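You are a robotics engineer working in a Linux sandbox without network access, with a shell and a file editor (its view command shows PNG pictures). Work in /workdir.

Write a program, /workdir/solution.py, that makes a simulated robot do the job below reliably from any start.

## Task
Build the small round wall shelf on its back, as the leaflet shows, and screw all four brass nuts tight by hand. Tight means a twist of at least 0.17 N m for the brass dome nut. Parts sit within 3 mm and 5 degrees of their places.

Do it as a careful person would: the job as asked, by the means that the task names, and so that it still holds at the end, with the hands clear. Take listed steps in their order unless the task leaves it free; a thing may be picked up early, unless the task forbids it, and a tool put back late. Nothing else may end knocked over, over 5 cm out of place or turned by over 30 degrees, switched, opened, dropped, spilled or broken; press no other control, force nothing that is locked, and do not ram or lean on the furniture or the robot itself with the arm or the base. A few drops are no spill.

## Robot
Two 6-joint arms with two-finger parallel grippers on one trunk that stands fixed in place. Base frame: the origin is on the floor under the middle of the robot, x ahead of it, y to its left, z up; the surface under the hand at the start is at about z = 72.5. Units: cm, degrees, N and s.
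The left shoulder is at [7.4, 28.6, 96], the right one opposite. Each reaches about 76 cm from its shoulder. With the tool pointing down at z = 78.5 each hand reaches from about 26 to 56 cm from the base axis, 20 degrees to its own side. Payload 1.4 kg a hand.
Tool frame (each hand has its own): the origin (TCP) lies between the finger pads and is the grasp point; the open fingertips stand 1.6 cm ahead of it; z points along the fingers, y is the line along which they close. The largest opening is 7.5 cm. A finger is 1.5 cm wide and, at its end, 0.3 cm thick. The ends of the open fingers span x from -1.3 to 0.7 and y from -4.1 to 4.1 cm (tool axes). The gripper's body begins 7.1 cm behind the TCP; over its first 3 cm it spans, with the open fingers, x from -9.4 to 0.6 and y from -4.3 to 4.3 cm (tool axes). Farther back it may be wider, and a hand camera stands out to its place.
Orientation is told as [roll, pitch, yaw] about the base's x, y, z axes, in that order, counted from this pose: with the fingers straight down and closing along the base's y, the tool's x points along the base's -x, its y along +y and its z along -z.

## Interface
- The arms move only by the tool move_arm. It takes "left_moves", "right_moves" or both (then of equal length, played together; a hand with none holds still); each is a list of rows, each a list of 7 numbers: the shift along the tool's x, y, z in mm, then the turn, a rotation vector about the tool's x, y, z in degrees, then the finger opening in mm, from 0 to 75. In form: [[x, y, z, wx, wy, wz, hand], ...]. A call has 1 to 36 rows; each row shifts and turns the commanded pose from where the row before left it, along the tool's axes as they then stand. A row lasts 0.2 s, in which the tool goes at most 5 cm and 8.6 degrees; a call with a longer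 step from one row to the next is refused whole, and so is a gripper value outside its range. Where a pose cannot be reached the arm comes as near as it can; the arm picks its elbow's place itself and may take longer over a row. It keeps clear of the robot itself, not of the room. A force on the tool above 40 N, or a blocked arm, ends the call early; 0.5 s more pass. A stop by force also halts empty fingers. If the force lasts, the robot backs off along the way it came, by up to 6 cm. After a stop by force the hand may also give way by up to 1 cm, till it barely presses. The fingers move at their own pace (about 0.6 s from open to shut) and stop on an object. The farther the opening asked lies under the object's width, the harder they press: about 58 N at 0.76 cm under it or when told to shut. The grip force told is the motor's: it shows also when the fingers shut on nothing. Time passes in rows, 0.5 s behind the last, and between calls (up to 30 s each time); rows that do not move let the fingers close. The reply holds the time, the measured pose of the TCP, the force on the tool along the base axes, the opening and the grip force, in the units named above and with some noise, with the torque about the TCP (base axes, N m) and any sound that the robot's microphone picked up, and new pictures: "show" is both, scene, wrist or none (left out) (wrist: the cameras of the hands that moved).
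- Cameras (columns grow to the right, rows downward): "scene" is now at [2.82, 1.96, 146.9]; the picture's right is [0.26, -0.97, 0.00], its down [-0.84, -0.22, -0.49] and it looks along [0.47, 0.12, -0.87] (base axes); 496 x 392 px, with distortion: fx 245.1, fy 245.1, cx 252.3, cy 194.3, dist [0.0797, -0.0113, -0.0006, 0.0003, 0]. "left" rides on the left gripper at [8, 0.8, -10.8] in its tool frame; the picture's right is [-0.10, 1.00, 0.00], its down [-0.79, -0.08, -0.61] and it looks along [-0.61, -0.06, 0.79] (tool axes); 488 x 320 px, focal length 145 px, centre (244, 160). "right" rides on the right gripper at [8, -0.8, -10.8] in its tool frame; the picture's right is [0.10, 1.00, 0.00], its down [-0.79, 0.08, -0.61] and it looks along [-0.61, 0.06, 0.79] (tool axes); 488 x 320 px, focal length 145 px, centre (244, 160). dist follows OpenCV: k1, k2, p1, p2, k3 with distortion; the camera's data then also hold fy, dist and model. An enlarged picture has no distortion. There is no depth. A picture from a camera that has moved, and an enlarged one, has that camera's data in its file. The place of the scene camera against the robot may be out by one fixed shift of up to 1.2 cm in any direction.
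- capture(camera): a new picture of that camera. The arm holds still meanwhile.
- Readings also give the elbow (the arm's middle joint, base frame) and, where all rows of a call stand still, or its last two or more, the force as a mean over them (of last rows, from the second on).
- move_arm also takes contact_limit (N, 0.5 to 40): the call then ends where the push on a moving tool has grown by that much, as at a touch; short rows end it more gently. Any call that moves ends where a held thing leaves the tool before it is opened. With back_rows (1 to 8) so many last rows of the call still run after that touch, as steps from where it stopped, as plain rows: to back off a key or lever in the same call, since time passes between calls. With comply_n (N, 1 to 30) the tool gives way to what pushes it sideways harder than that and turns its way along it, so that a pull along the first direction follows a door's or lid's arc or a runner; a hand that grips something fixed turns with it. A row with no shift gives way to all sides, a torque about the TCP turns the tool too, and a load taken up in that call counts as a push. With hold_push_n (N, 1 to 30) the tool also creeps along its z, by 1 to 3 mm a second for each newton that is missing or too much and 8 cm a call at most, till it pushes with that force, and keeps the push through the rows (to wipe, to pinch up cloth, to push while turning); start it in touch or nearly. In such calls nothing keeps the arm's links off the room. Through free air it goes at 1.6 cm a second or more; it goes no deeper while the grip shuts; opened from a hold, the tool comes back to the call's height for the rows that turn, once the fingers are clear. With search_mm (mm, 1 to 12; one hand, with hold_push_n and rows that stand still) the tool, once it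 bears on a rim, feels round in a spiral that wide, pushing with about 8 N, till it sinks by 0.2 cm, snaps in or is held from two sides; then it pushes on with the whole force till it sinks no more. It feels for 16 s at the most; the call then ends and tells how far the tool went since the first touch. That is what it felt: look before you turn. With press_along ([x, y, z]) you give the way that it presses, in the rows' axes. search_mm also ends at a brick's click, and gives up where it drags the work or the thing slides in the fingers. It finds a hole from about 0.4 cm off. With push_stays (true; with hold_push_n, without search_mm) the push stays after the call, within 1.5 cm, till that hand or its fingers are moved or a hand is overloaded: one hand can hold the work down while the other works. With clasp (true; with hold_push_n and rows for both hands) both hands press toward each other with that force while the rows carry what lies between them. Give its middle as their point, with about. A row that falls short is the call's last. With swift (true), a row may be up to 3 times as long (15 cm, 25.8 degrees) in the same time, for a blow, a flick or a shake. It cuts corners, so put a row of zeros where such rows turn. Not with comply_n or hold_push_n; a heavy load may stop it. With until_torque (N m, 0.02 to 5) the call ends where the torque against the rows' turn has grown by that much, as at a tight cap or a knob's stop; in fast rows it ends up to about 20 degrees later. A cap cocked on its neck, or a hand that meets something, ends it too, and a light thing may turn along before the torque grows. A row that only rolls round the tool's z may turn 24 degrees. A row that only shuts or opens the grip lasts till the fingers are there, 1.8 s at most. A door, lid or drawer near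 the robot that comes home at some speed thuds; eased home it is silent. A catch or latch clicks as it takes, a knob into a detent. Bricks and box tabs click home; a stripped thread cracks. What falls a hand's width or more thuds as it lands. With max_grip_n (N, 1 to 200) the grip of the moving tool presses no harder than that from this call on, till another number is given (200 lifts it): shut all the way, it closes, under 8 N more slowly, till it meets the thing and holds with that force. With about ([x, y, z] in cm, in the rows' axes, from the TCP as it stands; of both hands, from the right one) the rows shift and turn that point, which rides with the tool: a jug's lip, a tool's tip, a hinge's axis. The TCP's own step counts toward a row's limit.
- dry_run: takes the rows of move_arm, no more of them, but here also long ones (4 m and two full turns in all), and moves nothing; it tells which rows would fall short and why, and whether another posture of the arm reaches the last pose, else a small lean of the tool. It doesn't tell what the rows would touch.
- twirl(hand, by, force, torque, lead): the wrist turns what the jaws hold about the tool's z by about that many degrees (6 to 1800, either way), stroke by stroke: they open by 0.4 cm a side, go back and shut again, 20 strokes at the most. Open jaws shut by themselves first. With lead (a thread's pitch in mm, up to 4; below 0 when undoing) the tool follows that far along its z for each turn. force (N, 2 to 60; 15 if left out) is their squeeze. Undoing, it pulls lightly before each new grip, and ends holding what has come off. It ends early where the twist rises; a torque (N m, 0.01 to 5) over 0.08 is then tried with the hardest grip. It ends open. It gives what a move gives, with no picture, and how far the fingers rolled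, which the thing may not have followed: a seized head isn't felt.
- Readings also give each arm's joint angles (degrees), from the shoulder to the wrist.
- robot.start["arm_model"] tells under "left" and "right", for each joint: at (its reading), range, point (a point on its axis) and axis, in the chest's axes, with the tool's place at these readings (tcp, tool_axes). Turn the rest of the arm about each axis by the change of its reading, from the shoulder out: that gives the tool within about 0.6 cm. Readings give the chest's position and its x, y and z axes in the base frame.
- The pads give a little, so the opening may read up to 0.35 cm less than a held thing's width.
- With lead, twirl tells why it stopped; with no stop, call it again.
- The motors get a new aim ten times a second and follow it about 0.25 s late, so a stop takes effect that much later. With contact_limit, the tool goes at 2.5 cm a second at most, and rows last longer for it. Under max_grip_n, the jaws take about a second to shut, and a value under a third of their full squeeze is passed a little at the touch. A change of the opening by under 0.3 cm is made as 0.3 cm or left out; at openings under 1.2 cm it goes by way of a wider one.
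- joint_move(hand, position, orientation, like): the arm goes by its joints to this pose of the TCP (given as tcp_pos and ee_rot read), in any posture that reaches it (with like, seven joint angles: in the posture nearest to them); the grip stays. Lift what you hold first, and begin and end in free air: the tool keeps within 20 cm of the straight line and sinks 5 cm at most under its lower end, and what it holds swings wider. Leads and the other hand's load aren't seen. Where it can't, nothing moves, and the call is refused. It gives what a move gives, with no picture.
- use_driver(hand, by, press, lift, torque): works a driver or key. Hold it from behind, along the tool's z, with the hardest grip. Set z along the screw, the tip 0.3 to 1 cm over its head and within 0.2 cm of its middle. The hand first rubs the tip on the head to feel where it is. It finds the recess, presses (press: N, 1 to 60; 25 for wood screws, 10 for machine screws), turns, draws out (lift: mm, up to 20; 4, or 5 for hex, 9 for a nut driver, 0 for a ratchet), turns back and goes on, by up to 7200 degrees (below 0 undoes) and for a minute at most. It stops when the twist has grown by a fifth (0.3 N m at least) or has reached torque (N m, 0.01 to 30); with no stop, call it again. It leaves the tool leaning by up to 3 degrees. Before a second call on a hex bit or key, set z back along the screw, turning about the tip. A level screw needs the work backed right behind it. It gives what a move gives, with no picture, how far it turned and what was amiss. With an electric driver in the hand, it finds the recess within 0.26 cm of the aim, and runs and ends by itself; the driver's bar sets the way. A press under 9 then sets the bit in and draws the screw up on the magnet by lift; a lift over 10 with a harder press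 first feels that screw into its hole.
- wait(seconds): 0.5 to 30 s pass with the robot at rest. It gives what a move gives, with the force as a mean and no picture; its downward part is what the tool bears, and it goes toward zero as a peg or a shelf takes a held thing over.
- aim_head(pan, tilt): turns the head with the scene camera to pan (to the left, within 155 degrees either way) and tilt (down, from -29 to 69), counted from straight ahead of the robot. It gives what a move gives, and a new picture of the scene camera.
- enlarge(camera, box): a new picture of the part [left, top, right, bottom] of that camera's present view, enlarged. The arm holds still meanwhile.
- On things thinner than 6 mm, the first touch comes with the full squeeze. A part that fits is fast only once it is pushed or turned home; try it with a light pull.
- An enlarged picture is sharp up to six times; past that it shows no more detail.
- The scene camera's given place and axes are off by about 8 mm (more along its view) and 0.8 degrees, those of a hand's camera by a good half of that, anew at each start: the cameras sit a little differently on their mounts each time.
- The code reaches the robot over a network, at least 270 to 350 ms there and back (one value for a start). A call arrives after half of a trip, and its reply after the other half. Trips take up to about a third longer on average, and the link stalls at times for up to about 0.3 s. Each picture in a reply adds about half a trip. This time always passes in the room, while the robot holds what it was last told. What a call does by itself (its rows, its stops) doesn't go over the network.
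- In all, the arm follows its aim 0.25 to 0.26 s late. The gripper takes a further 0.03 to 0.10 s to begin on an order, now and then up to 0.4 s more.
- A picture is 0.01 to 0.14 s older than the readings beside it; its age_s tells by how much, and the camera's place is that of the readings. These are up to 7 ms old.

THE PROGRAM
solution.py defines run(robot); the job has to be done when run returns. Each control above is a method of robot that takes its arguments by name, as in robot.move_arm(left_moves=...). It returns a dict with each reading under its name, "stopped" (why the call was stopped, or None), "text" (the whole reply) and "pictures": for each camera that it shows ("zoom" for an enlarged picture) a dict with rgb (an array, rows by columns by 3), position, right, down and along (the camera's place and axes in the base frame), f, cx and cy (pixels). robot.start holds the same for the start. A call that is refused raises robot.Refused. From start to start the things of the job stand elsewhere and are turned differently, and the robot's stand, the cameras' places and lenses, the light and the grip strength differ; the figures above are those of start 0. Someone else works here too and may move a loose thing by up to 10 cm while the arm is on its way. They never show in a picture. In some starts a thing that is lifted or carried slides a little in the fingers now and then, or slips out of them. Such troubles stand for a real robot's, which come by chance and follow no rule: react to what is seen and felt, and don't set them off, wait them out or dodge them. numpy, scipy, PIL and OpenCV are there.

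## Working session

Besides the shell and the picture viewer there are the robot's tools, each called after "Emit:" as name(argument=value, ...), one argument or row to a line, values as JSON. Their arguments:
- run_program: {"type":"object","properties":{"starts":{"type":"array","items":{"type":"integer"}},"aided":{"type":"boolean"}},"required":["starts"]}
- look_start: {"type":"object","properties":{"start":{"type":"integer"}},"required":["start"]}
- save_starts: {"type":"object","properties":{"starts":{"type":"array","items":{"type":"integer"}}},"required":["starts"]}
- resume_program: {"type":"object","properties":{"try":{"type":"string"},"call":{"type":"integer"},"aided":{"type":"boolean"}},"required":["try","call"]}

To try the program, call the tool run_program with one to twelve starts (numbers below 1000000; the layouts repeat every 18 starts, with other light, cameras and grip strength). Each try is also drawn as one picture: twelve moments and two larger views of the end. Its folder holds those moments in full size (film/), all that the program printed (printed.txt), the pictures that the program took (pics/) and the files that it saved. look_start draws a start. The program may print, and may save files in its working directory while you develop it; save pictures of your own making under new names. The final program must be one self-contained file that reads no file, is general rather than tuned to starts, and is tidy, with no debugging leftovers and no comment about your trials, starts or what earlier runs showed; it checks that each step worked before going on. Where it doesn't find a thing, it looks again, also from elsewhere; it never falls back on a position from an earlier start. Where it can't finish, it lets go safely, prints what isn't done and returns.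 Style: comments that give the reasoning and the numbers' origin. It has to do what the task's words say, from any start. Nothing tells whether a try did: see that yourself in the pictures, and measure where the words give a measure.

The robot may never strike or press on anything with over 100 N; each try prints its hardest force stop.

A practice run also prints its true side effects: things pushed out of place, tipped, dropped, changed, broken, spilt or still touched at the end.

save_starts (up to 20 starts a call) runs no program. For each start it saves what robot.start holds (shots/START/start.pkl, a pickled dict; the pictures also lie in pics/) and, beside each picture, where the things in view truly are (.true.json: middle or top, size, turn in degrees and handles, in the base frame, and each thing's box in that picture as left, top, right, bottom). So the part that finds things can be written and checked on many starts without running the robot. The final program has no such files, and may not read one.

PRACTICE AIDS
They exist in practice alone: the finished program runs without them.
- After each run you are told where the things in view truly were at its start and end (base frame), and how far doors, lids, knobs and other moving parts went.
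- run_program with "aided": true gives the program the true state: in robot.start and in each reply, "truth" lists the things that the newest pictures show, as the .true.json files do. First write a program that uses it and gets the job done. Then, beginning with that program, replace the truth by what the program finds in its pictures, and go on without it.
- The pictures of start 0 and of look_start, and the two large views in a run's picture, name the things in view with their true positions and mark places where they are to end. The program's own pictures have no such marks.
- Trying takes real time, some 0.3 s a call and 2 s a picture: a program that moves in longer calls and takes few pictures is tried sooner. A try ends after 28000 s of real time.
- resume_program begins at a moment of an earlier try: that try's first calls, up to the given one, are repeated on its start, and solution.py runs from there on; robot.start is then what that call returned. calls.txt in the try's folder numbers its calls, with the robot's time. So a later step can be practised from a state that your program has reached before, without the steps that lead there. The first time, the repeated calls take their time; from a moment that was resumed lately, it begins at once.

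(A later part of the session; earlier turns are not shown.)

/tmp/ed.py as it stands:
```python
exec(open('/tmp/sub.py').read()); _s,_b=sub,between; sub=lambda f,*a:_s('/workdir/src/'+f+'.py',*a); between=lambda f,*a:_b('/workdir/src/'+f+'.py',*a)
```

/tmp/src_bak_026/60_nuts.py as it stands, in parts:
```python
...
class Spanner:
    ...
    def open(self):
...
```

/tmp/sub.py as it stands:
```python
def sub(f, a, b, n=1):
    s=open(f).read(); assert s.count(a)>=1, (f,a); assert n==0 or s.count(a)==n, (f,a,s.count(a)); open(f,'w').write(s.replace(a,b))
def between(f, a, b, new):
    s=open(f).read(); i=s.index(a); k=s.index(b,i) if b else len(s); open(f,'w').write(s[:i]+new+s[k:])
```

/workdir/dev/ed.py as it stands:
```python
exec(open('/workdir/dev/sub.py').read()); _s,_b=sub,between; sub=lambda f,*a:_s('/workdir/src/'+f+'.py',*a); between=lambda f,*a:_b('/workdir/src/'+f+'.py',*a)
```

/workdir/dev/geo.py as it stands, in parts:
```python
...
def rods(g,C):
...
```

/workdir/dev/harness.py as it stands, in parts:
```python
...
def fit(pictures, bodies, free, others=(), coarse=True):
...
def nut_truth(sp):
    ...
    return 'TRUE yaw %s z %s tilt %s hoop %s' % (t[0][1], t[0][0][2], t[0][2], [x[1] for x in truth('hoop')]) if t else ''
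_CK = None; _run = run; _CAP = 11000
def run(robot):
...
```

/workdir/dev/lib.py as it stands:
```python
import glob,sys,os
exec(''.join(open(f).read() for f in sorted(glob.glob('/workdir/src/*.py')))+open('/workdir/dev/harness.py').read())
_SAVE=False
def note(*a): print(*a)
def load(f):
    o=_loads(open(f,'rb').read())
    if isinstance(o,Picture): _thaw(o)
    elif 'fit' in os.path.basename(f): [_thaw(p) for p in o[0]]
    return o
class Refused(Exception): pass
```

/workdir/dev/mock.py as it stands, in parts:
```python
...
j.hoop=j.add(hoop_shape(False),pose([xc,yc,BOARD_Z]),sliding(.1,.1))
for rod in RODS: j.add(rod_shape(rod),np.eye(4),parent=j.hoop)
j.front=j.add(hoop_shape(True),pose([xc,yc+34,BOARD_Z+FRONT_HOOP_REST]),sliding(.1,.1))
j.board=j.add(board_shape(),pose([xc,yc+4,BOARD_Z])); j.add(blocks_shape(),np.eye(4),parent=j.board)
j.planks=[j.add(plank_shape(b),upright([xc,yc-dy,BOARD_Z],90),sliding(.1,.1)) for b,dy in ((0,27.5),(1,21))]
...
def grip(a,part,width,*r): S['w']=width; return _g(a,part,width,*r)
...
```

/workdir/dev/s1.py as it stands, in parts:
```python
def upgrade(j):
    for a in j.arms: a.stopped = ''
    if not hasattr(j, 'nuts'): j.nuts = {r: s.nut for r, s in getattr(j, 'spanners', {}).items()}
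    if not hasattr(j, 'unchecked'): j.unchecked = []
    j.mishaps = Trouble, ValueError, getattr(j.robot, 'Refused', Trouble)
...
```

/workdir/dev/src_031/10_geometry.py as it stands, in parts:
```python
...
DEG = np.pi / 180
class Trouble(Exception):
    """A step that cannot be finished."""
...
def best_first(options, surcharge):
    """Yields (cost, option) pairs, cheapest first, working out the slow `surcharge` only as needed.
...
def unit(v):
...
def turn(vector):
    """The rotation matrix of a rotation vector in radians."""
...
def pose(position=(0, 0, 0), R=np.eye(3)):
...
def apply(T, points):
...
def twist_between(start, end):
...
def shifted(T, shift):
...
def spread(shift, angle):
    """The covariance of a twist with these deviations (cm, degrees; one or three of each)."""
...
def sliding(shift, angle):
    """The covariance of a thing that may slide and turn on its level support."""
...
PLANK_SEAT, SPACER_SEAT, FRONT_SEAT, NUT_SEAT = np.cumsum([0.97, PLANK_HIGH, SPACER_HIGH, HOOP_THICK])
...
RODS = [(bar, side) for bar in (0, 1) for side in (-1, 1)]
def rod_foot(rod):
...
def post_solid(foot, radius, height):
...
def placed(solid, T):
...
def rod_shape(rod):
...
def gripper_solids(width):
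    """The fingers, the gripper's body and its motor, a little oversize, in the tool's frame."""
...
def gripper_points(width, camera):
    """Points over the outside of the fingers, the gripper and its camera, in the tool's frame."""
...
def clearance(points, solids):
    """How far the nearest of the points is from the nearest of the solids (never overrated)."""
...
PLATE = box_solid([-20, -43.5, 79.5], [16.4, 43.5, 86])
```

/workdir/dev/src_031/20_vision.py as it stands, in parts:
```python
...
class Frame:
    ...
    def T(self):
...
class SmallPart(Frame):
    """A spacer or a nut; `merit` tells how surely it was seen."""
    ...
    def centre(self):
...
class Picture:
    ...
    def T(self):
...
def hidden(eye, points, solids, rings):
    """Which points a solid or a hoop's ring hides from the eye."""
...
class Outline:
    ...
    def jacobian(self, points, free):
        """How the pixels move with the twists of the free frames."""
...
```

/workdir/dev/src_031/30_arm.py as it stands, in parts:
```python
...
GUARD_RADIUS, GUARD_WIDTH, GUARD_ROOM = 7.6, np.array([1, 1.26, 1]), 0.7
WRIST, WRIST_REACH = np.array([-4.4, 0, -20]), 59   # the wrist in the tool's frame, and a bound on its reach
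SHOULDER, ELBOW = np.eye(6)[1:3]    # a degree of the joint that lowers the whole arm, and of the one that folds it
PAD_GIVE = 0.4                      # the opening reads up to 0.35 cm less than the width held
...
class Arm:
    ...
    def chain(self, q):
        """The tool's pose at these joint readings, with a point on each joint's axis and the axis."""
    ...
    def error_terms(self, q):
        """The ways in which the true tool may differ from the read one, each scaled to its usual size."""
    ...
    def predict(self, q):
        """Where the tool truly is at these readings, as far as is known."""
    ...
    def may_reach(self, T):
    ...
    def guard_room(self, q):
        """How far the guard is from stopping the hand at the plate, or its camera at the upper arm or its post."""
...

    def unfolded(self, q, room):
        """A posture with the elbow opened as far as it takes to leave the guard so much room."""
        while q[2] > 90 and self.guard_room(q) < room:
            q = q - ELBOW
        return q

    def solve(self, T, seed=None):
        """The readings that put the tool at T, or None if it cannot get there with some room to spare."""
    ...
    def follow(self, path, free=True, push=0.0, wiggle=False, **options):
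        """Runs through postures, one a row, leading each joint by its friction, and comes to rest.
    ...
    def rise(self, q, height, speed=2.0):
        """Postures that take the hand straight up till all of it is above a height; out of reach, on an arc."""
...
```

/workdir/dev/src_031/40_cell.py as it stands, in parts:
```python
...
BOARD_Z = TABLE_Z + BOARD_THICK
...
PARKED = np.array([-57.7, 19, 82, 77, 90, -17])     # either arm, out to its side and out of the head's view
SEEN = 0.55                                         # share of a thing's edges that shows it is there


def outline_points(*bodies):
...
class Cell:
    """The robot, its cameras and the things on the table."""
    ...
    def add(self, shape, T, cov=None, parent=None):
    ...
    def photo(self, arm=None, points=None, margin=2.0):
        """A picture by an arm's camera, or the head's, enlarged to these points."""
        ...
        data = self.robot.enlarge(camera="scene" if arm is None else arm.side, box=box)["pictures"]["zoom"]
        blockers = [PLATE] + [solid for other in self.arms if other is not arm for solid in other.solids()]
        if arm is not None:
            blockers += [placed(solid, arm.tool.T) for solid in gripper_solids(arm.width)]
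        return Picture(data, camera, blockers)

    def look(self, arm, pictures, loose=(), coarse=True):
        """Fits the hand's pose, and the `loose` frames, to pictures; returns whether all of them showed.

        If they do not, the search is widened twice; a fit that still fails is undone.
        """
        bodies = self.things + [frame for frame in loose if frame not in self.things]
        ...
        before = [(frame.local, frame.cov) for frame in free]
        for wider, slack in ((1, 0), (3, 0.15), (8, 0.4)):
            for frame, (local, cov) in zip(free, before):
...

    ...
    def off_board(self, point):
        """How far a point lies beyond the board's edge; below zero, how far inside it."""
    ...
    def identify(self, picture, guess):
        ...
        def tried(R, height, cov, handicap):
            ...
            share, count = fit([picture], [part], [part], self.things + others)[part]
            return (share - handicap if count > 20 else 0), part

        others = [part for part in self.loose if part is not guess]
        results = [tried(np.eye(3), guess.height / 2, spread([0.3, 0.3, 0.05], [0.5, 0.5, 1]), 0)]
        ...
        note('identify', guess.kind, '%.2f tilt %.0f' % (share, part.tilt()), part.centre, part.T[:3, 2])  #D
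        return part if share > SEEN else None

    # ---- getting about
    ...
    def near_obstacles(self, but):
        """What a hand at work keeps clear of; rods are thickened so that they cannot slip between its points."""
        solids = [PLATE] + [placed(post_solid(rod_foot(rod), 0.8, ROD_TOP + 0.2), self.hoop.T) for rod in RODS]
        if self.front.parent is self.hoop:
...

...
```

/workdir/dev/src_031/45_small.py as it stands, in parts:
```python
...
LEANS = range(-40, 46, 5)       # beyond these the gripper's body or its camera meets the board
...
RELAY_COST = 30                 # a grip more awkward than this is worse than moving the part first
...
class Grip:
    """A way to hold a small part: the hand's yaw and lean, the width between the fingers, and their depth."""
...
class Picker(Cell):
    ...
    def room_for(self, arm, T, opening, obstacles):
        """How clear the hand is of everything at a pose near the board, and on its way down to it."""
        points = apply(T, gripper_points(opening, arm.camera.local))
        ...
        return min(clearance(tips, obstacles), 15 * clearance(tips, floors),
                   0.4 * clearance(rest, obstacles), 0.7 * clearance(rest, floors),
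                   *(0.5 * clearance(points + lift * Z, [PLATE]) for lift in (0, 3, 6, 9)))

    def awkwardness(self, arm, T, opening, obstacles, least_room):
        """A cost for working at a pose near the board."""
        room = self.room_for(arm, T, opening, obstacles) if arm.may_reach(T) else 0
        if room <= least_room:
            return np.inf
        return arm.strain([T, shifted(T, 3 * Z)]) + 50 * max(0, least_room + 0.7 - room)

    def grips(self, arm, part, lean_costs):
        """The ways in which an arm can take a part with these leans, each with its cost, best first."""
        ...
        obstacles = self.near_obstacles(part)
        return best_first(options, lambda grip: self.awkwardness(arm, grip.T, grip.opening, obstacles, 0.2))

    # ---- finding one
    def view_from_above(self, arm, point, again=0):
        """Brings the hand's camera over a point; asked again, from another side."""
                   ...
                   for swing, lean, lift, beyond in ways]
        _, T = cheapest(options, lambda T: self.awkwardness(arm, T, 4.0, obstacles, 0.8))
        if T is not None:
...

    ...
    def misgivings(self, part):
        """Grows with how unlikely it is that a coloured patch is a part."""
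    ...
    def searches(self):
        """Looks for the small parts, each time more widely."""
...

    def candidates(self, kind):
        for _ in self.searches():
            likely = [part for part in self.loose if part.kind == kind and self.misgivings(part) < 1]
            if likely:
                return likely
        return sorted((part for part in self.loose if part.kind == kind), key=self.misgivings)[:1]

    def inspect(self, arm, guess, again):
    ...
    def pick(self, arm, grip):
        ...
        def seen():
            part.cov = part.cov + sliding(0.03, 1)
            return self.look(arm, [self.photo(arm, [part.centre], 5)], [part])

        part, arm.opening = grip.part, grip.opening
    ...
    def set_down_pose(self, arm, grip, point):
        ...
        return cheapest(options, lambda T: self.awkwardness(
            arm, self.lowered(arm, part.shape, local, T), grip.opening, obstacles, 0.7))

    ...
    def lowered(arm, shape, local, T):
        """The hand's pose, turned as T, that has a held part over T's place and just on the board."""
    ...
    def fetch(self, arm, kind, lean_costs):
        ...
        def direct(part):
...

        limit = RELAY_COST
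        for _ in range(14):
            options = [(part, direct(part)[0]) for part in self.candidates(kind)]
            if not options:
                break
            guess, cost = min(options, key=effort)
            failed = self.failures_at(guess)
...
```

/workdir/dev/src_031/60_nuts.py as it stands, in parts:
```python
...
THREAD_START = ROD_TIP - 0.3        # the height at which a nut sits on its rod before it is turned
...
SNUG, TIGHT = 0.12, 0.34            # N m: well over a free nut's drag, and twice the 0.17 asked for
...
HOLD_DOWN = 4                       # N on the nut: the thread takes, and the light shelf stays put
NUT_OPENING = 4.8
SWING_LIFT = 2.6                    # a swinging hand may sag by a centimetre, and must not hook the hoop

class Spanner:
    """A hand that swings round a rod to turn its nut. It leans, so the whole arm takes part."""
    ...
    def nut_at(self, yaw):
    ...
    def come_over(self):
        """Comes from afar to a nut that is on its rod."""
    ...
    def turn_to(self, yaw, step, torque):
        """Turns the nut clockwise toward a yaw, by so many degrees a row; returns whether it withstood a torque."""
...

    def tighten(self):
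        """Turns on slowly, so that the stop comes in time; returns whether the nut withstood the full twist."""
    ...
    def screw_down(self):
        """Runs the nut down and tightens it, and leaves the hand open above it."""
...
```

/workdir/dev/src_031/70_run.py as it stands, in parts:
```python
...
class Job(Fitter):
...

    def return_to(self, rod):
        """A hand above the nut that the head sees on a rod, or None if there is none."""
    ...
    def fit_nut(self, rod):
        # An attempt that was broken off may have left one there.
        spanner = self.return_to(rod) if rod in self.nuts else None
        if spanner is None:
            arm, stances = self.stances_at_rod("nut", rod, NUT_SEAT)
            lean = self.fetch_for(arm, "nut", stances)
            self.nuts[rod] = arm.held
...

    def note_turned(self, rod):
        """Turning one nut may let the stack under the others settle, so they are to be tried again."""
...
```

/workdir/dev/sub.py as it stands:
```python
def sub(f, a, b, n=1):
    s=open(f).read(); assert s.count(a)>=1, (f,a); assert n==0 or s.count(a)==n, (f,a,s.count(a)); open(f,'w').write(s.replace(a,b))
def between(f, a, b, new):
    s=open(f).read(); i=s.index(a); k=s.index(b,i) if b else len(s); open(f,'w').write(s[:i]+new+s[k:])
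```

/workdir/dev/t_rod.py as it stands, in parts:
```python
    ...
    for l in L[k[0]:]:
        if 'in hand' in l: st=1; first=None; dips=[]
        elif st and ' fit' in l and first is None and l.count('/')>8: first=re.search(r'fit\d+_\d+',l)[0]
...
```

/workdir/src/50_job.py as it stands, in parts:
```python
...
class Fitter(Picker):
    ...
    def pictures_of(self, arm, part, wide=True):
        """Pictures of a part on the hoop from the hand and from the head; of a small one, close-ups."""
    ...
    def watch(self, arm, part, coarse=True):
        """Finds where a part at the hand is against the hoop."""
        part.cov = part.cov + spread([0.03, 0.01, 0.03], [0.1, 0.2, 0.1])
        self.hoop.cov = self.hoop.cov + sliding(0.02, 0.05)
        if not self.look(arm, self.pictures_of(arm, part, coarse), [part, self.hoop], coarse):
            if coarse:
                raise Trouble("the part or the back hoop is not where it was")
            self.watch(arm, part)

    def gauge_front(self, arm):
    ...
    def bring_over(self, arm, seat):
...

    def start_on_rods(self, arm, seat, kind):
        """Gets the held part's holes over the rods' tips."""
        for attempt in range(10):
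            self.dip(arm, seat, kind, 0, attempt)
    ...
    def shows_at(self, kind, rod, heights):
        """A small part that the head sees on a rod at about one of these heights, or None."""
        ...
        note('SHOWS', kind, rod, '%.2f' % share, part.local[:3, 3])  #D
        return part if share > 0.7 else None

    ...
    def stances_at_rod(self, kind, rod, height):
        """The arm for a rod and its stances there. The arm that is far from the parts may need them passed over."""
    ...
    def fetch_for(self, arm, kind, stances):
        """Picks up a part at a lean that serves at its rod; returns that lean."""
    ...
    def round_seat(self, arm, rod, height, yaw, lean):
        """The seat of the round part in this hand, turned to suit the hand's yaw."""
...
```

View /workdir/dev/m.png

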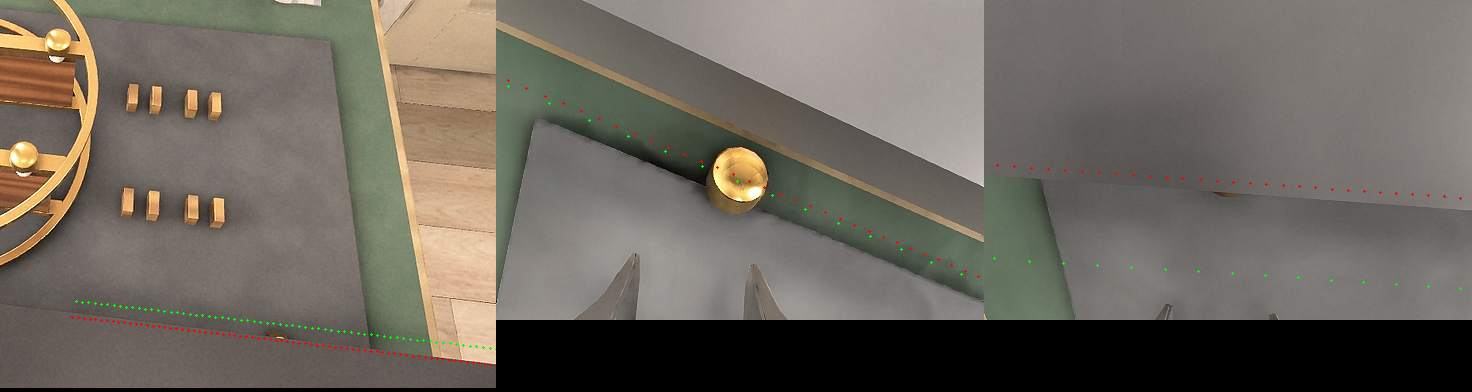

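```bash
cd /workdir; python3 - <<'EOF'
exec(open('/workdir/dev/ed.py').read())
# --- plate in the pictures' frame
sub('30_arm','''    def unfolded(self, q, room):''','''    def plate(self, q):
        """Where the plate is among the things that the pictures place, going by the arm's error in a posture."""
        return placed(PLATE, pose(self.error_terms(q)[:3] @ self.error))

    def unfolded(self, q, room):''')
sub('30_arm','''SHOULDER, ELBOW = np.eye(6)[1:3]    # a degree of the joint that lowers the whole arm, and of the one that folds it''',
'''SHOULDER, ELBOW, NOD = np.eye(6)[1:4]   # a degree of the joints that lower the arm, fold it and tip the hand''')
sub('40_cell','''        blockers = [PLATE] + [solid for other in self.arms if other is not arm for solid in other.solids()]
        if arm is not None:
            blockers += [placed(solid, arm.tool.T) for solid in gripper_solids(arm.width)]
''','''        blockers = [solid for other in self.arms if other is not arm for solid in other.solids()]
        if arm is None:
            blockers.append(PLATE)
        else:
            blockers += [arm.plate(arm.q), *(placed(solid, arm.tool.T) for solid in gripper_solids(arm.width))]
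''')
sub('40_cell','''        solids = [PLATE] + [placed(post_solid(rod_foot(rod), 0.8''','''        solids = [placed(post_solid(rod_foot(rod), 0.8''')
sub('45_small','''                   0.4 * clearance(rest, obstacles), 0.7 * clearance(rest, floors),
                   *(0.5 * clearance(points + lift * Z, [PLATE]) for lift in (0, 3, 6, 9)))

    def awkwardness(self, arm, T, opening, obstacles, least_room):
        """A cost for working at a pose near the board."""
        room = self.room_for(arm, T, opening, obstacles) if arm.may_reach(T) else 0
        if room <= least_room:
            return np.inf
''','''                   0.4 * clearance(rest, obstacles), 0.7 * clearance(rest, floors))

    def awkwardness(self, arm, T, sight, opening, obstacles, least_room):
        """A cost for working at a pose near the board, from where the hand's camera has to see a point."""
        room = self.room_for(arm, T, opening, obstacles) if arm.may_reach(T) else 0
        q = arm.solve(T) if room > least_room else None
        if q is None:
            return np.inf
        # Close to the robot, the plate is in the way of the hand as it comes down, and of its view.
        plate, points = arm.plate(q), apply(T, gripper_points(opening, arm.camera.local))
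        room = min(room, *(0.5 * clearance(points + lift * Z, [plate]) for lift in (0, 3, 6, 9)))
        if room <= least_room or hidden(apply(T, arm.camera.local[:3, 3]), sight[None] - 0.7 * X, [plate], [])[0]:
            return np.inf
''')
sub('45_small','''        """How clear the hand is of everything at a pose near the board, and on its way down to it."""''','''        """How clear the hand is of the things round it at a pose near the board."""''')
sub('45_small','''        return best_first(options, lambda grip: self.awkwardness(arm, grip.T, grip.opening, obstacles, 0.2))''',
'''        return best_first(options, lambda grip: self.awkwardness(
            arm, grip.T, part.centre, grip.opening, obstacles, 0.2))''')
sub('45_small','''self.awkwardness(arm, T, 4.0, obstacles, 0.8))''','''self.awkwardness(arm, T, point - X, 4.0, obstacles, 0.8))''')
sub('45_small','''            arm, self.lowered(arm, part.shape, local, T), grip.opening, obstacles, 0.7))''','''            arm, self.lowered(arm, part.shape, local, T), point, grip.opening, obstacles, 0.7))''')
# --- false candidates, bounded search
sub('40_cell','''            return (share - handicap if count > 20 else 0), part

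        others = [part for part in self.loose if part is not guess]''','''            apart = clearance(part.centre[None], solids) > 0.4      # the blocks are coloured much like brass
            return (share - handicap if count > 20 and apart else 0), part

        others = [part for part in self.loose if part is not guess]
        solids = [solid for thing in self.things if thing is not self.board for solid in thing.solids()]''')
sub('40_cell','''        return part if share > SEEN else None
''','''        return part if share > SURELY_SEEN[guess.kind] else None
''')
sub('40_cell','''SEEN = 0.55                                         # share of a thing's edges that shows it is there
''','''SEEN = 0.55                                         # share of a thing's edges that shows it is there
SURELY_SEEN = {"spacer": SEEN, "nut": 0.68}         # the hoops are brass too, so a nut has to show more
''')
sub('45_small','''    def candidates(self, kind):
        for _ in self.searches():
            likely = [part for part in self.loose if part.kind == kind and self.misgivings(part) < 1]
            if likely:
                return likely
        return sorted((part for part in self.loose if part.kind == kind), key=self.misgivings)[:1]
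''','''    def candidates(self, kind, doubt):
        for _ in self.searches():
            likely = [part for part in self.loose if part.kind == kind and self.misgivings(part) < doubt]
            if likely:
                return likely
        return []
''')
sub('45_small','''        limit = RELAY_COST
        for _ in range(14):
            options = [(part, direct(part)[0]) for part in self.candidates(kind)]
            if not options:
                break
''','''        limit, doubt = RELAY_COST, 1
        for _ in range(14):
            options = [(part, direct(part)[0]) for part in self.candidates(kind, doubt)]
            if not options:
                if doubt > 1:
                    break
                doubt = 3       # once the whole search has shown nothing likely, the unlikely is tried too
                continue
''')
# --- the in-hand look keeps what is known if it fails
sub('40_cell','''    def look(self, arm, pictures, loose=(), coarse=True):''','''    def look(self, arm, pictures, loose=(), coarse=True, widenings=2):''')
sub('40_cell','''        If they do not, the search is widened twice; a fit that still fails is undone.''','''        If they do not, the search is widened; a fit that still fails is undone.''')
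sub('40_cell','''in ((1, 0), (3, 0.15), (8, 0.4)):''','''in ((1, 0), (3, 0.15), (8, 0.4))[:widenings + 1]:''')
sub('45_small','''            self.look(arm, [self.photo(arm, [part.centre], 5)], [part])
            note('in hand\'''','''            self.look(arm, [self.photo(arm, [part.centre], 5)], [part], widenings=0)
            note('in hand\'''')
# --- rods as members
sub('40_cell','''        for rod in RODS:
            self.add(rod_shape(rod), np.eye(4), parent=self.hoop)
''','''        self.rods = {rod: self.add(rod_shape(rod), np.eye(4), parent=self.hoop) for rod in RODS}
''')
sub('50_job','''        """Finds where a part at the hand is against the hoop."""''','''        """Finds where a part at the hand is against the hoop; returns the pictures that showed it."""''')
sub('50_job','''        if not self.look(arm, self.pictures_of(arm, part, coarse), [part, self.hoop], coarse):
            if coarse:
                raise Trouble("the part or the back hoop is not where it was")
            self.watch(arm, part)
''','''        pictures = self.pictures_of(arm, part, coarse)
        if self.look(arm, pictures, [part, self.hoop], coarse):
            return pictures
        if coarse:
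            raise Trouble("the part or the back hoop is not where it was")
        return self.watch(arm, part)

    def rod_offset(self, arm, rod):
        """How far a rod's tip stands from the middle of its hole in the front hoop, by which the hand is placed."""
        tip = self.rods[rod]
        tip.local, tip.cov = np.eye(4), spread([0.06, 0.06, 1e-3], 1e-3)
        fit(self.watch(arm, arm.held, False), [tip], [tip], self.things + [arm.held], coarse=False)
        note('ROD', tip.local[:3, 3])  #D
        return tip.local[:3, 3]
''')
sub('50_job','''    def start_on_rods(self, arm, seat, kind):
        """Gets the held part's holes over the rods' tips."""
        for attempt in range(10):''','''    def start_on_rods(self, arm, seat, kind, attempts=range(10)):
        """Gets the held part's holes over the rods' tips."""
        for attempt in attempts:''')
sub('50_job','''        return part if share > 0.7 else None''','''        return part if share > 0.6 else None''')
# --- the tug
sub('60_nuts','''NUT_OPENING = 4.8
''','''TUG_UP, TUG_ASIDE = 0.7, 3.3        # cm and degrees of the wrist: about 2.5 and 1.5 N, less than the shelf weighs
NUT_OPENING = 4.8
''')
sub('60_nuts','''    def tighten(self):''','''    def start_thread(self):
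        """Gives the held nut a quarter turn and tugs at it; returns whether the thread has taken.

        Pictures cannot tell a nut on the rod's rim from one in place, and let go there it would fall off.
        """
        arm, hoop = self.arm, self.cell.hoop
        arm.held = None     # till the tug shows it free, lifting it might lift the shelf
        self.turn_to(max(self.last, self.first - 90), 7, SNUG)
        before, rises = arm.q, arm.jacobian(arm.q, self.nut.centre)[2]
        tug = TUG_UP / rises[1] * SHOULDER + np.copysign(TUG_ASIDE, rises[3]) * NOD
        was = self.nut.T[:3, 3] - self.nut_at(0)[:3, 3]  #D
        arm.follow([before + share * tug for share in (0.3, 0.65, 1)], free=False)
        read = self.nut.T[:3, 3] - self.nut_at(0)[:3, 3]; stood = hoop.T  #D
        hoop.cov = hoop.cov + sliding(0.1, 0.4)
        self.cell.watch(arm, self.nut)
        note('TUG was', was, 'read', read, 'seen', self.nut.T[:3, 3] - self.nut_at(0)[:3, 3], 'asked', tug[[1, 3]], 'got', (arm.q - before)[[1, 3]], 'hoop', twist_between(stood, hoop.T)[[0, 1, 5]] / [1, 1, DEG], nut_truth(self))  #D
        # A free nut follows the tug by 1.3 cm.
        if np.linalg.norm(self.nut.T[:3, 3] - self.nut_at(0)[:3, 3]) > 0.7:
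            arm.held = self.nut
            return False
        arm.load = None
        arm.follow([before], free=False)
        return True

    def tighten(self):''')
between('70_run','    def return_to(self, rod):','    def note_turned(self, rod):','''    def start_nut(self, rod):
        """Fetches a nut and gets its thread to take; returns the hand on it."""
        arm, stances = self.stances_at_rod("nut", rod, NUT_SEAT)
        lean = self.fetch_for(arm, "nut", stances)
        self.nuts[rod], attempts = arm.held, iter(range(14))
        while True:     # till the attempts run out, which raises Trouble
            spanner = Spanner(self, arm, arm.held, rod, THREAD_START, lean, stances[lean][2])
            seat = self.round_seat(arm, rod, THREAD_START, spanner.first, lean)
            self.bring_over(arm, seat)
            self.start_on_rods(arm, shifted(seat, self.rod_offset(arm, rod)), "nut", attempts)
            if spanner.start_thread():
                return spanner

    def return_to(self, rod):
        """A hand above the nut that is on a rod."""
        nut = self.nuts[rod]
        arm, stances = self.stances_at_rod("nut", rod, NUT_SEAT)
        lean = min(stances, key=lambda lean: stances[lean][0])
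        spanner = Spanner(self, arm, nut, rod, max(NUT_SEAT, nut.local[2, 3]), lean, stances[lean][2])
        spanner.come_over()
        return spanner

    def fit_nut(self, rod):
        if rod in self.nuts:    # an attempt that was broken off may have left one there
            self.things = [thing for thing in self.things if thing is not self.nuts[rod]]
            self.nuts[rod] = self.shows_at("nut", rod, np.linspace(NUT_SEAT, THREAD_START, 3))
        spanner = self.start_nut(rod) if self.nuts.get(rod) is None else self.return_to(rod)
        spanner.screw_down()
        self.note_turned(rod)

''')
sub('70_run','''            spanner = self.return_to(rod)
            if spanner is None:
                raise Trouble("one does not show on its rod")
''','''            spanner = self.return_to(rod)
''')
EOF
sed -i 's/^for rod in RODS: j.add(rod_shape(rod),np.eye(4),parent=j.hoop)/j.rods={rod: j.add(rod_shape(rod),np.eye(4),parent=j.hoop) for rod in RODS}/' dev/mock.py
cat >> dev/harness.py <<'EOF'
_up = upgrade
def upgrade(j):
    _up(j)
    if not hasattr(j, 'rods'): j.rods = dict(zip(RODS, j.things[1:5]))
EOF
sed -i 's/_CAP = 11000/_CAP = 9000/' dev/harness.py
cat > dev/t_70.py <<'EOF'
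exec(open('/workdir/dev/lib.py').read())
import time
j,_=load('/workdir/runs/031_start70/ck0937.pkl'); upgrade(j)
arm=j.right
for dx in (0,-0.5,-1,0.5):
  ax=unit(np.array([-0.56,0,0.83])); R=turn(np.cross(Z,ax)/np.linalg.norm(np.cross(Z,ax))*np.arccos(ax[2]))
  part=SmallPart('nut',pose(np.array([16.63+dx,-19.76,73.77])-0.62*ax,R),spread(.1,1)); j.loose=[part]
  print('dx',dx)
  for lean in LEANS:
    for c,g in itertools.islice(j.grips(arm,part,{lean:0}),3):
        q=arm.solve(g.T); print(lean,'%.0f yaw %.0f'%(c,g.yaw),q,'guard %.1f'%arm.guard_room(q),'err',arm.error_terms(q)[:3]@arm.error,'cam',apply(g.T,arm.camera.local[:3,3]))
def travel(s,a,q): print('travel',q,apply(a.predict(q),a.camera.local[:3,3]))
Cell.travel=travel
for k in range(3): print(j.view_from_above(arm,np.array([15.8,-19.9,72.5]),k))
EOF
python3 dev/t_70.py
```

```text
Traceback (most recent call last):
  File "/workdir/dev/t_70.py", line 1, in <module>
    exec(open('/workdir/dev/lib.py').read())
    ~~~~^^^^^^^^^^^^^^^^^^^^^^^^^^^^^^^^^^^^
  File "<string>", line 2, in <module>
  File "<string>", line 2493, in <module>
NameError: name 'upgrade' is not defined
```

```bash
cd /workdir; head -n -4 dev/harness.py > /tmp/h.py && mv /tmp/h.py dev/harness.py; tail -3 dev/harness.py | cut -c1-120; sed -i "s/^    if not hasattr(j, 'unchecked'): j.unchecked = \[\]/&\n    if not hasattr(j, 'rods'): j.rods = dict(zip(RODS, j.things[1:5]))/" dev/s1.py; cat dev/s1.py; sed -i 's/; upgrade(j)//' dev/t_70.py; python3 dev/t_70.py
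```

```text
        if 'upgrade' in globals(): upgrade(job)
    try: dev_run(_R, job)
    except Exception: print(_tb.format_exc()); note(_tb.format_exc())
def upgrade(j):
    for a in j.arms: a.stopped = ''
    if not hasattr(j, 'nuts'): j.nuts = {r: s.nut for r, s in getattr(j, 'spanners', {}).items()}
    if not hasattr(j, 'unchecked'): j.unchecked = []
    if not hasattr(j, 'rods'): j.rods = dict(zip(RODS, j.things[1:5]))
    j.mishaps = Trouble, ValueError, getattr(j.robot, 'Refused', Trouble)
def dev_run(robot, j):
    if j is None: return _run(robot)
    left = j.build()
    j.clear_hands(); print('LEFT', left)
dx 0
dx -0.5
dx -1
dx 0.5
-30 39 yaw 0 [ 23.95  38.89 129.57  36.81  79.12  16.02] guard 0.9 err [-0.59 -0.01  0.79] cam [ 16.36 -19.93  88.2 ]
travel [ 38.92  21.94 130.54  39.41  92.33 -11.71] [ 17.85 -23.18  91.66]
True
travel [ 33.85 -21.75 139.97  50.67  77.59 -60.87] [ 21.12 -30.42  97.67]
True
travel [ 33.85 -21.75 139.97  50.67  77.59 -60.87] [ 21.12 -30.42  97.67]
True
```

```bash
cd /workdir; cat > dev/t_70.py <<'EOF'
exec(open('/workdir/dev/lib.py').read())
j,_=load('/workdir/runs/031_start70/ck0937.pkl')
arm=j.right; print(arm.limits.T, arm.camera.local[:3,3])
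ax=unit(np.array([-0.56,0,0.83])); R=turn(np.cross(Z,ax)/np.linalg.norm(np.cross(Z,ax))*np.arccos(ax[2]))
part=SmallPart('nut',pose(np.array([16.63,-19.76,73.77])-0.62*ax,R),spread(.1,1)); j.loose=[part]
print(part.centre, j.board.T[:3,3], j.off_board(part.centre))
GUARD_ROOM=-99
obst=j.near_obstacles(part)
for yaw in (-45,-30,-15,0,15,30,45):
  for lean in (-15,-20,-25,-30,-35,-40,-45):
    g=Grip(part,yaw,lean,2.48+0.7*abs(np.sin(yaw*DEG)),0.2); q=arm.solve(g.T)
    if q is None: print(yaw,lean,'noIK'); continue
    T,points,_=arm.chain(q); to=apply(T,arm.camera.local[:3,3])-points[1]
    ta=[np.linalg.norm(to-l*np.clip(to@l/(l@l),0,1))-GUARD_RADIUS for l in (points[2]-points[1],-7*Z)]
    pl=arm.plate(q); pts=apply(g.T,gripper_points(g.opening,arm.camera.local))
    print(yaw,lean,q.round(),'arm %.1f post %.1f plate %.1f'%(*ta,clearance(apply(T,arm.guarded),[PLATE])),'room %.2f'%j.room_for(arm,g.T,g.opening,obst),'pl',np.array([clearance(pts+l*Z,[pl]) for l in (0,3,6)]),'hid',hidden(apply(g.T,arm.camera.local[:3,3]),part.centre[None]-.7*X,[pl],[])[0],'up',arm.solve(shifted(g.T,3*Z)) is not None)
EOF
python3 dev/t_70.py
```

```text
[[-148.  -88.    2.  -88.    2. -118.]
 [ 173.  118.  175.   88.  178.  118.]] [  7.81  -0.17 -10.63]
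[ 16.63 -19.76  73.77] [34.85 18.42 73.4 ] 0.9220923784212971
-45 -15 [ 14.  18. 156.  11.  78.  53.] arm 8.5 post 5.8 plate -2.0 room 1.43 pl [-1.45 -1.42 -1.22] hid True up True
-45 -20 [ 10.  22. 154.  14.  75.  48.] arm 8.0 post 5.4 plate -1.7 room 1.14 pl [-1.01 -1.14 -1.08] hid True up True
-45 -25 [  7.  27. 151.  16.  72.  44.] arm 7.7 post 5.1 plate -1.4 room 0.96 pl [-0.59 -0.89 -0.96] hid True up True
-45 -30 [  4.  32. 147.  20.  69.  40.] arm 7.5 post 4.9 plate -1.0 room 0.90 pl [-0.2  -0.65 -0.88] hid False up True
-45 -35 [  1.  37. 143.  23.  66.  36.] arm 7.4 post 4.8 plate -0.6 room 0.95 pl [ 0.16 -0.43 -0.8 ] hid False up True
-45 -40 [ -0.  42. 140.  27.  64.  32.] arm 7.4 post 4.8 plate -0.1 room 0.53 pl [ 0.49 -0.24 -0.75] hid False up True
-45 -45 [ -2.  47. 136.  32.  62.  28.] arm 7.6 post 4.9 plate 0.4 room -0.13 pl [ 0.79 -0.07 -0.73] hid False up True
-30 -15 [ 18.  20. 152.  16.  80.  42.] arm 7.5 post 4.6 plate -0.7 room 1.43 pl [-0.11 -0.33 -0.53] hid True up True
-30 -20 [ 15.  25. 148.  19.  77.  38.] arm 7.3 post 4.5 plate -0.2 room 1.14 pl [ 0.45 -0.09 -0.5 ] hid True up True
-30 -25 [ 13.  30. 144.  22.  74.  35.] arm 7.2 post 4.4 plate 0.3 room 0.96 pl [ 0.88  0.13 -0.49] hid True up True
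-30 -30 [ 11.  34. 141.  26.  72.  32.] arm 7.2 post 4.5 plate 0.7 room 0.90 pl [ 1.03  0.34 -0.49] hid False up True
-30 -35 [  9.  39. 137.  30.  70.  28.] arm 7.4 post 4.8 plate 1.0 room 0.95 pl [ 1.09  0.52 -0.5 ] hid False up True
-30 -40 [  7.  44. 133.  35.  68.  25.] arm 7.7 post 5.1 plate 1.1 room 0.53 pl [ 1.06  0.68 -0.51] hid False up True
-30 -45 [  6.  49. 129.  39.  67.  22.] arm 7.9 post 5.5 plate 0.9 room -0.13 pl [ 1.04  0.83 -0.53] hid False up True
-15 -15 [ 23.  23. 147.  19.  81.  32.] arm 6.6 post 3.4 plate 0.0 room 1.17 pl [0.27 0.62 0.12] hid True up True
-15 -20 [ 21.  27. 143.  23.  79.  29.] arm 6.6 post 3.6 plate 0.4 room 1.14 pl [0.6  0.83 0.15] hid True up True
-15 -25 [ 19.  32. 139.  27.  77.  26.] arm 6.8 post 3.9 plate 0.7 room 1.22 pl [0.85 0.94 0.17] hid True up True
-15 -30 [ 17.  37. 135.  32.  75.  24.] arm 7.1 post 4.3 plate 0.9 room 1.12 pl [1.01 1.06 0.18] hid False up True
-15 -35 [ 16.  41. 131.  36.  74.  21.] arm 7.5 post 4.9 plate 1.0 room 1.11 pl [1.07 1.18 0.19] hid False up True
-15 -40 [ 15.  46. 127.  41.  72.  19.] arm 7.9 post 5.5 plate 1.1 room 0.53 pl [1.05 1.31 0.18] hid False up True
-15 -45 [ 14.  51. 122.  46.  71.  16.] arm 8.2 post 6.2 plate 1.0 room -0.13 pl [1.66 1.43 0.17] hid False up True
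0 -15 [ 28.  24. 144.  22.  84.  23.] arm 5.8 post 2.4 plate 0.0 room 1.29 pl [0.25 1.11 0.42] hid True up True
0 -20 [ 27.  29. 140.  27.  82.  20.] arm 6.1 post 2.9 plate 0.4 room 0.93 pl [0.59 1.25 0.35] hid True up True
0 -25 [ 26.  34. 135.  31.  80.  18.] arm 6.5 post 3.5 plate 0.7 room 0.57 pl [0.84 1.39 0.36] hid True up True
0 -30 [ 24.  38. 131.  36.  79.  16.] arm 7.0 post 4.2 plate 0.9 room 0.39 pl [1.   1.5  0.36] hid False up True
0 -35 [ 23.  43. 126.  41.  78.  15.] arm 7.5 post 5.0 plate 1.0 room -0.02 pl [1.07 1.61 0.36] hid False up True
0 -40 [ 23.  48. 122.  46.  77.  13.] arm 8.0 post 5.9 plate 1.1 room -0.02 pl [1.08 1.7  0.33] hid False up True
0 -45 [ 22.  53. 117.  50.  76.  11.] arm 8.3 post 6.8 plate 1.4 room -0.13 pl [1.98 1.78 0.3 ] hid False up True
15 -15 [ 34.  26. 141.  24.  86.  13.] arm 5.3 post 1.7 plate 0.0 room 1.29 pl [0.25 0.68 0.18] hid True up True
15 -20 [ 33.  30. 137.  29.  85.  12.] arm 5.8 post 2.5 plate 0.4 room 0.93 pl [0.59 0.84 0.21] hid True up True
15 -25 [ 32.  35. 132.  34.  84.  11.] arm 6.3 post 3.3 plate 0.7 room 0.57 pl [0.84 0.95 0.24] hid True up True
15 -30 [ 31.  40. 128.  39.  83.   9.] arm 7.0 post 4.3 plate 0.9 room 0.39 pl [1.   1.06 0.25] hid False up True
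15 -35 [ 31.  44. 123.  44.  82.   8.] arm 7.6 post 5.3 plate 1.1 room -0.03 pl [1.08 1.18 0.26] hid False up True
15 -40 [ 30.  49. 118.  49.  81.   7.] arm 8.1 post 6.3 plate 1.3 room -0.09 pl [1.14 1.29 0.27] hid False up True
15 -45 [ 30.  54. 113.  54.  81.   6.] arm 8.4 post 7.4 plate 1.4 room -0.13 pl [1.69 1.4  0.27] hid False up True
30 -15 [ 40.  26. 140.  26.  88.   4.] arm 5.1 post 1.4 plate -1.4 room 1.40 pl [ 0.   -0.22 -0.42] hid True up True
30 -20 [ 39.  31. 135.  31.  87.   4.] arm 5.7 post 2.4 plate -0.9 room 1.14 pl [ 0.56  0.02 -0.39] hid True up True
30 -25 [ 39.  36. 130.  36.  87.   3.] arm 6.4 post 3.4 plate -0.4 room 0.81 pl [ 0.86  0.25 -0.37] hid True up True
30 -30 [ 38.  41. 126.  41.  87.   2.] arm 7.1 post 4.5 plate -0.0 room 0.39 pl [ 1.02  0.46 -0.36] hid False up True
30 -35 [ 38.  45. 121.  46.  86.   2.] arm 7.7 post 5.6 plate 0.4 room -0.03 pl [ 1.1   0.66 -0.36] hid False up True
30 -40 [ 38.  50. 116.  51.  86.   1.] arm 8.2 post 6.7 plate 0.8 room -0.11 pl [ 1.16  0.84 -0.35] hid False up True
30 -45 [ 38.  55. 111.  56.  86.   0.] arm 8.5 post 7.8 plate 1.2 room -0.17 pl [ 1.31  1.01 -0.35] hid False up True
45 -15 [ 45.  26. 140.  26.  90.  -5.] arm 5.3 post 1.6 plate -2.3 room 1.13 pl [-1.31 -1.29 -1.08] hid True up True
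45 -20 [ 45.  31. 135.  31.  90.  -5.] arm 5.8 post 2.6 plate -2.1 room 0.93 pl [-0.87 -1.   -1.  ] hid True up True
45 -25 [ 46.  36. 130.  36.  90.  -5.] arm 6.6 post 3.6 plate -1.9 room 0.57 pl [-0.44 -0.74 -0.92] hid True up True
45 -30 [ 46.  41. 125.  41.  90.  -5.] arm 7.3 post 4.7 plate -1.6 room 0.19 pl [-0.03 -0.48 -0.86] hid False up True
45 -35 [ 46.  45. 120.  46.  90.  -5.] arm 7.9 post 5.9 plate -1.2 room -0.03 pl [ 0.35 -0.27 -0.81] hid False up True
45 -40 [ 46.  50. 115.  52.  90.  -5.] arm 8.4 post 7.0 plate -0.8 room -0.18 pl [ 0.71 -0.07 -0.77] hid False up True
45 -45 [ 46.  55. 111.  57.  91.  -5.] arm 8.6 post 8.1 plate -0.5 room -0.15 pl [ 1.03  0.15 -0.73] hid False up True
```

```bash
cd /workdir; python3 - <<'EOF'
exec(open('/workdir/dev/ed.py').read())
sub('45_small','''        # Close to the robot, the plate is in the way of the hand as it comes down, and of its view.''','''        # Close to the robot, the plate is in the way of the view, and of the hand, which comes down aslant there.''')
sub('45_small','''clearance(points + lift * Z, [plate]) for lift in (0, 3, 6, 9)))''','''clearance(points + lift * (Z + X / 4), [plate]) for lift in (0, 3, 6, 9)))''')
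EOF
cat > dev/t_70.py <<'EOF'
exec(open('/workdir/dev/lib.py').read())
import time
j,_=load('/workdir/runs/031_start70/ck0937.pkl')
arm=j.right
for dx in (0,-0.5,-1,-1.5,0.5):
  ax=unit(np.array([-0.56,0,0.83])); R=turn(np.cross(Z,ax)/np.linalg.norm(np.cross(Z,ax))*np.arccos(ax[2]))
  part=SmallPart('nut',pose(np.array([16.63+dx,-19.76,73.77])-0.62*ax,R),spread(.1,1)); j.loose=[part]
  b=j.board.local; j.board.local=shifted(b,dx*X)
  print('dx',dx)
  for c,g in itertools.islice(j.grips(arm,part,{lean:abs(lean-15)/2 for lean in LEANS}),3):
        q=arm.solve(g.T); print(g.lean,'%.0f yaw %.0f'%(c,g.yaw),q,'guard %.1f'%arm.guard_room(q))
        path=arm.rise(arm.solve(shifted(g.T,2.4*Z)),BOARD_Z+17); fine=[a+(b_-a)*s for a,b_ in zip(path,path[1:]) for s in (0,.25,.5,.75)]
        print('    least guard on the way %.2f'%min(arm.guard_room(q) for q in fine),'x',np.array([arm.predict(q)[0,3] for q in path]).round(1))
  j.board.local=b
EOF
python3 dev/t_70.py
```

```text
dx 0
-30 59 yaw 0 [ 24.4   38.4  130.79  36.    78.9   16.42] guard 0.9
    least guard on the way 0.68 x [17.3 17.3 17.8 18.3 18.8 19.3 19.7 20.2 20.6 21.  21.4 21.7 22.1 22.4 22.7 23.  23.3 23.5 23.7 23.9 24.1 24.3 24.4 24.5 24.6]
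-30 73 yaw 345 [ 17.44  36.57 135.2   31.79  75.31  23.84] guard 0.9
    least guard on the way 1.26 x [17.3 17.3 17.9 18.5 19.  19.6 20.1 20.7 21.2 21.7 22.1 22.6 23.  23.4 23.8 24.2 24.5 24.8 25.1 25.4 25.7 25.9 26.1 26.3 26.4]
-35 75 yaw 345 [ 16.1   41.32 130.96  36.28  73.71  21.3 ] guard 1.0
    least guard on the way 0.75 x [17.4 17.4 17.9 18.4 19.  19.5 20.  20.4 20.9 21.3 21.7 22.1 22.5 22.8 23.2 23.5 23.8 24.1 24.3 24.6 24.8 25.  25.1 25.3 25.4]
dx -0.5
-35 88 yaw 345 [ 16.42  40.88 132.22  35.38  73.54  21.58] guard 1.0
    least guard on the way 0.97 x [16.9 16.9 17.5 18.1 18.6 19.2 19.8 20.3 20.8 21.3 21.8 22.2 22.7 23.1 23.5 23.9 24.2 24.6 24.9 25.2 25.4 25.7 25.9 26.1 26.3]
-40 93 yaw 345 [ 15.25  45.69 127.94  39.96  72.12  19.08] guard 1.1
    least guard on the way 1.16 x [17.  17.  17.6 18.2 18.8 19.3 19.9 20.4 20.9 21.4 21.9 22.4 22.8 23.2 23.6 24.  24.4 24.7 25.  25.3 25.6 25.9 26.1 26.3 26.4]
dx -1
dx -1.5
dx 0.5
-30 59 yaw 0 [ 23.95  38.89 129.57  36.81  79.12  16.02] guard 0.9
    least guard on the way 1.05 x [17.8 17.8 18.3 18.8 19.3 19.8 20.2 20.7 21.1 21.5 21.9 22.2 22.6 22.9 23.2 23.5 23.7 24.  24.2 24.4 24.6 24.7 24.8 24.9]
-30 70 yaw 15 [ 30.87  40.21 126.39  39.75  82.93   8.77] guard 0.9
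    least guard on the way 1.03 x [17.8 17.8 18.3 18.8 19.4 19.9 20.3 20.8 21.2 21.7 22.1 22.4 22.8 23.2 23.5 23.8 24.1 24.3 24.6 24.8 25.  25.2 25.3 25.4 25.5]
-30 72 yaw 345 [ 17.1   37.05 133.96  32.63  75.47  23.52] guard 0.9
    least guard on the way 0.96 x [17.8 17.8 18.3 18.8 19.4 19.9 20.3 20.8 21.2 21.7 22.1 22.5 22.8 23.2 23.5 23.8 24.1 24.3 24.6 24.8 25.  25.2 25.3 25.5 25.6]
```

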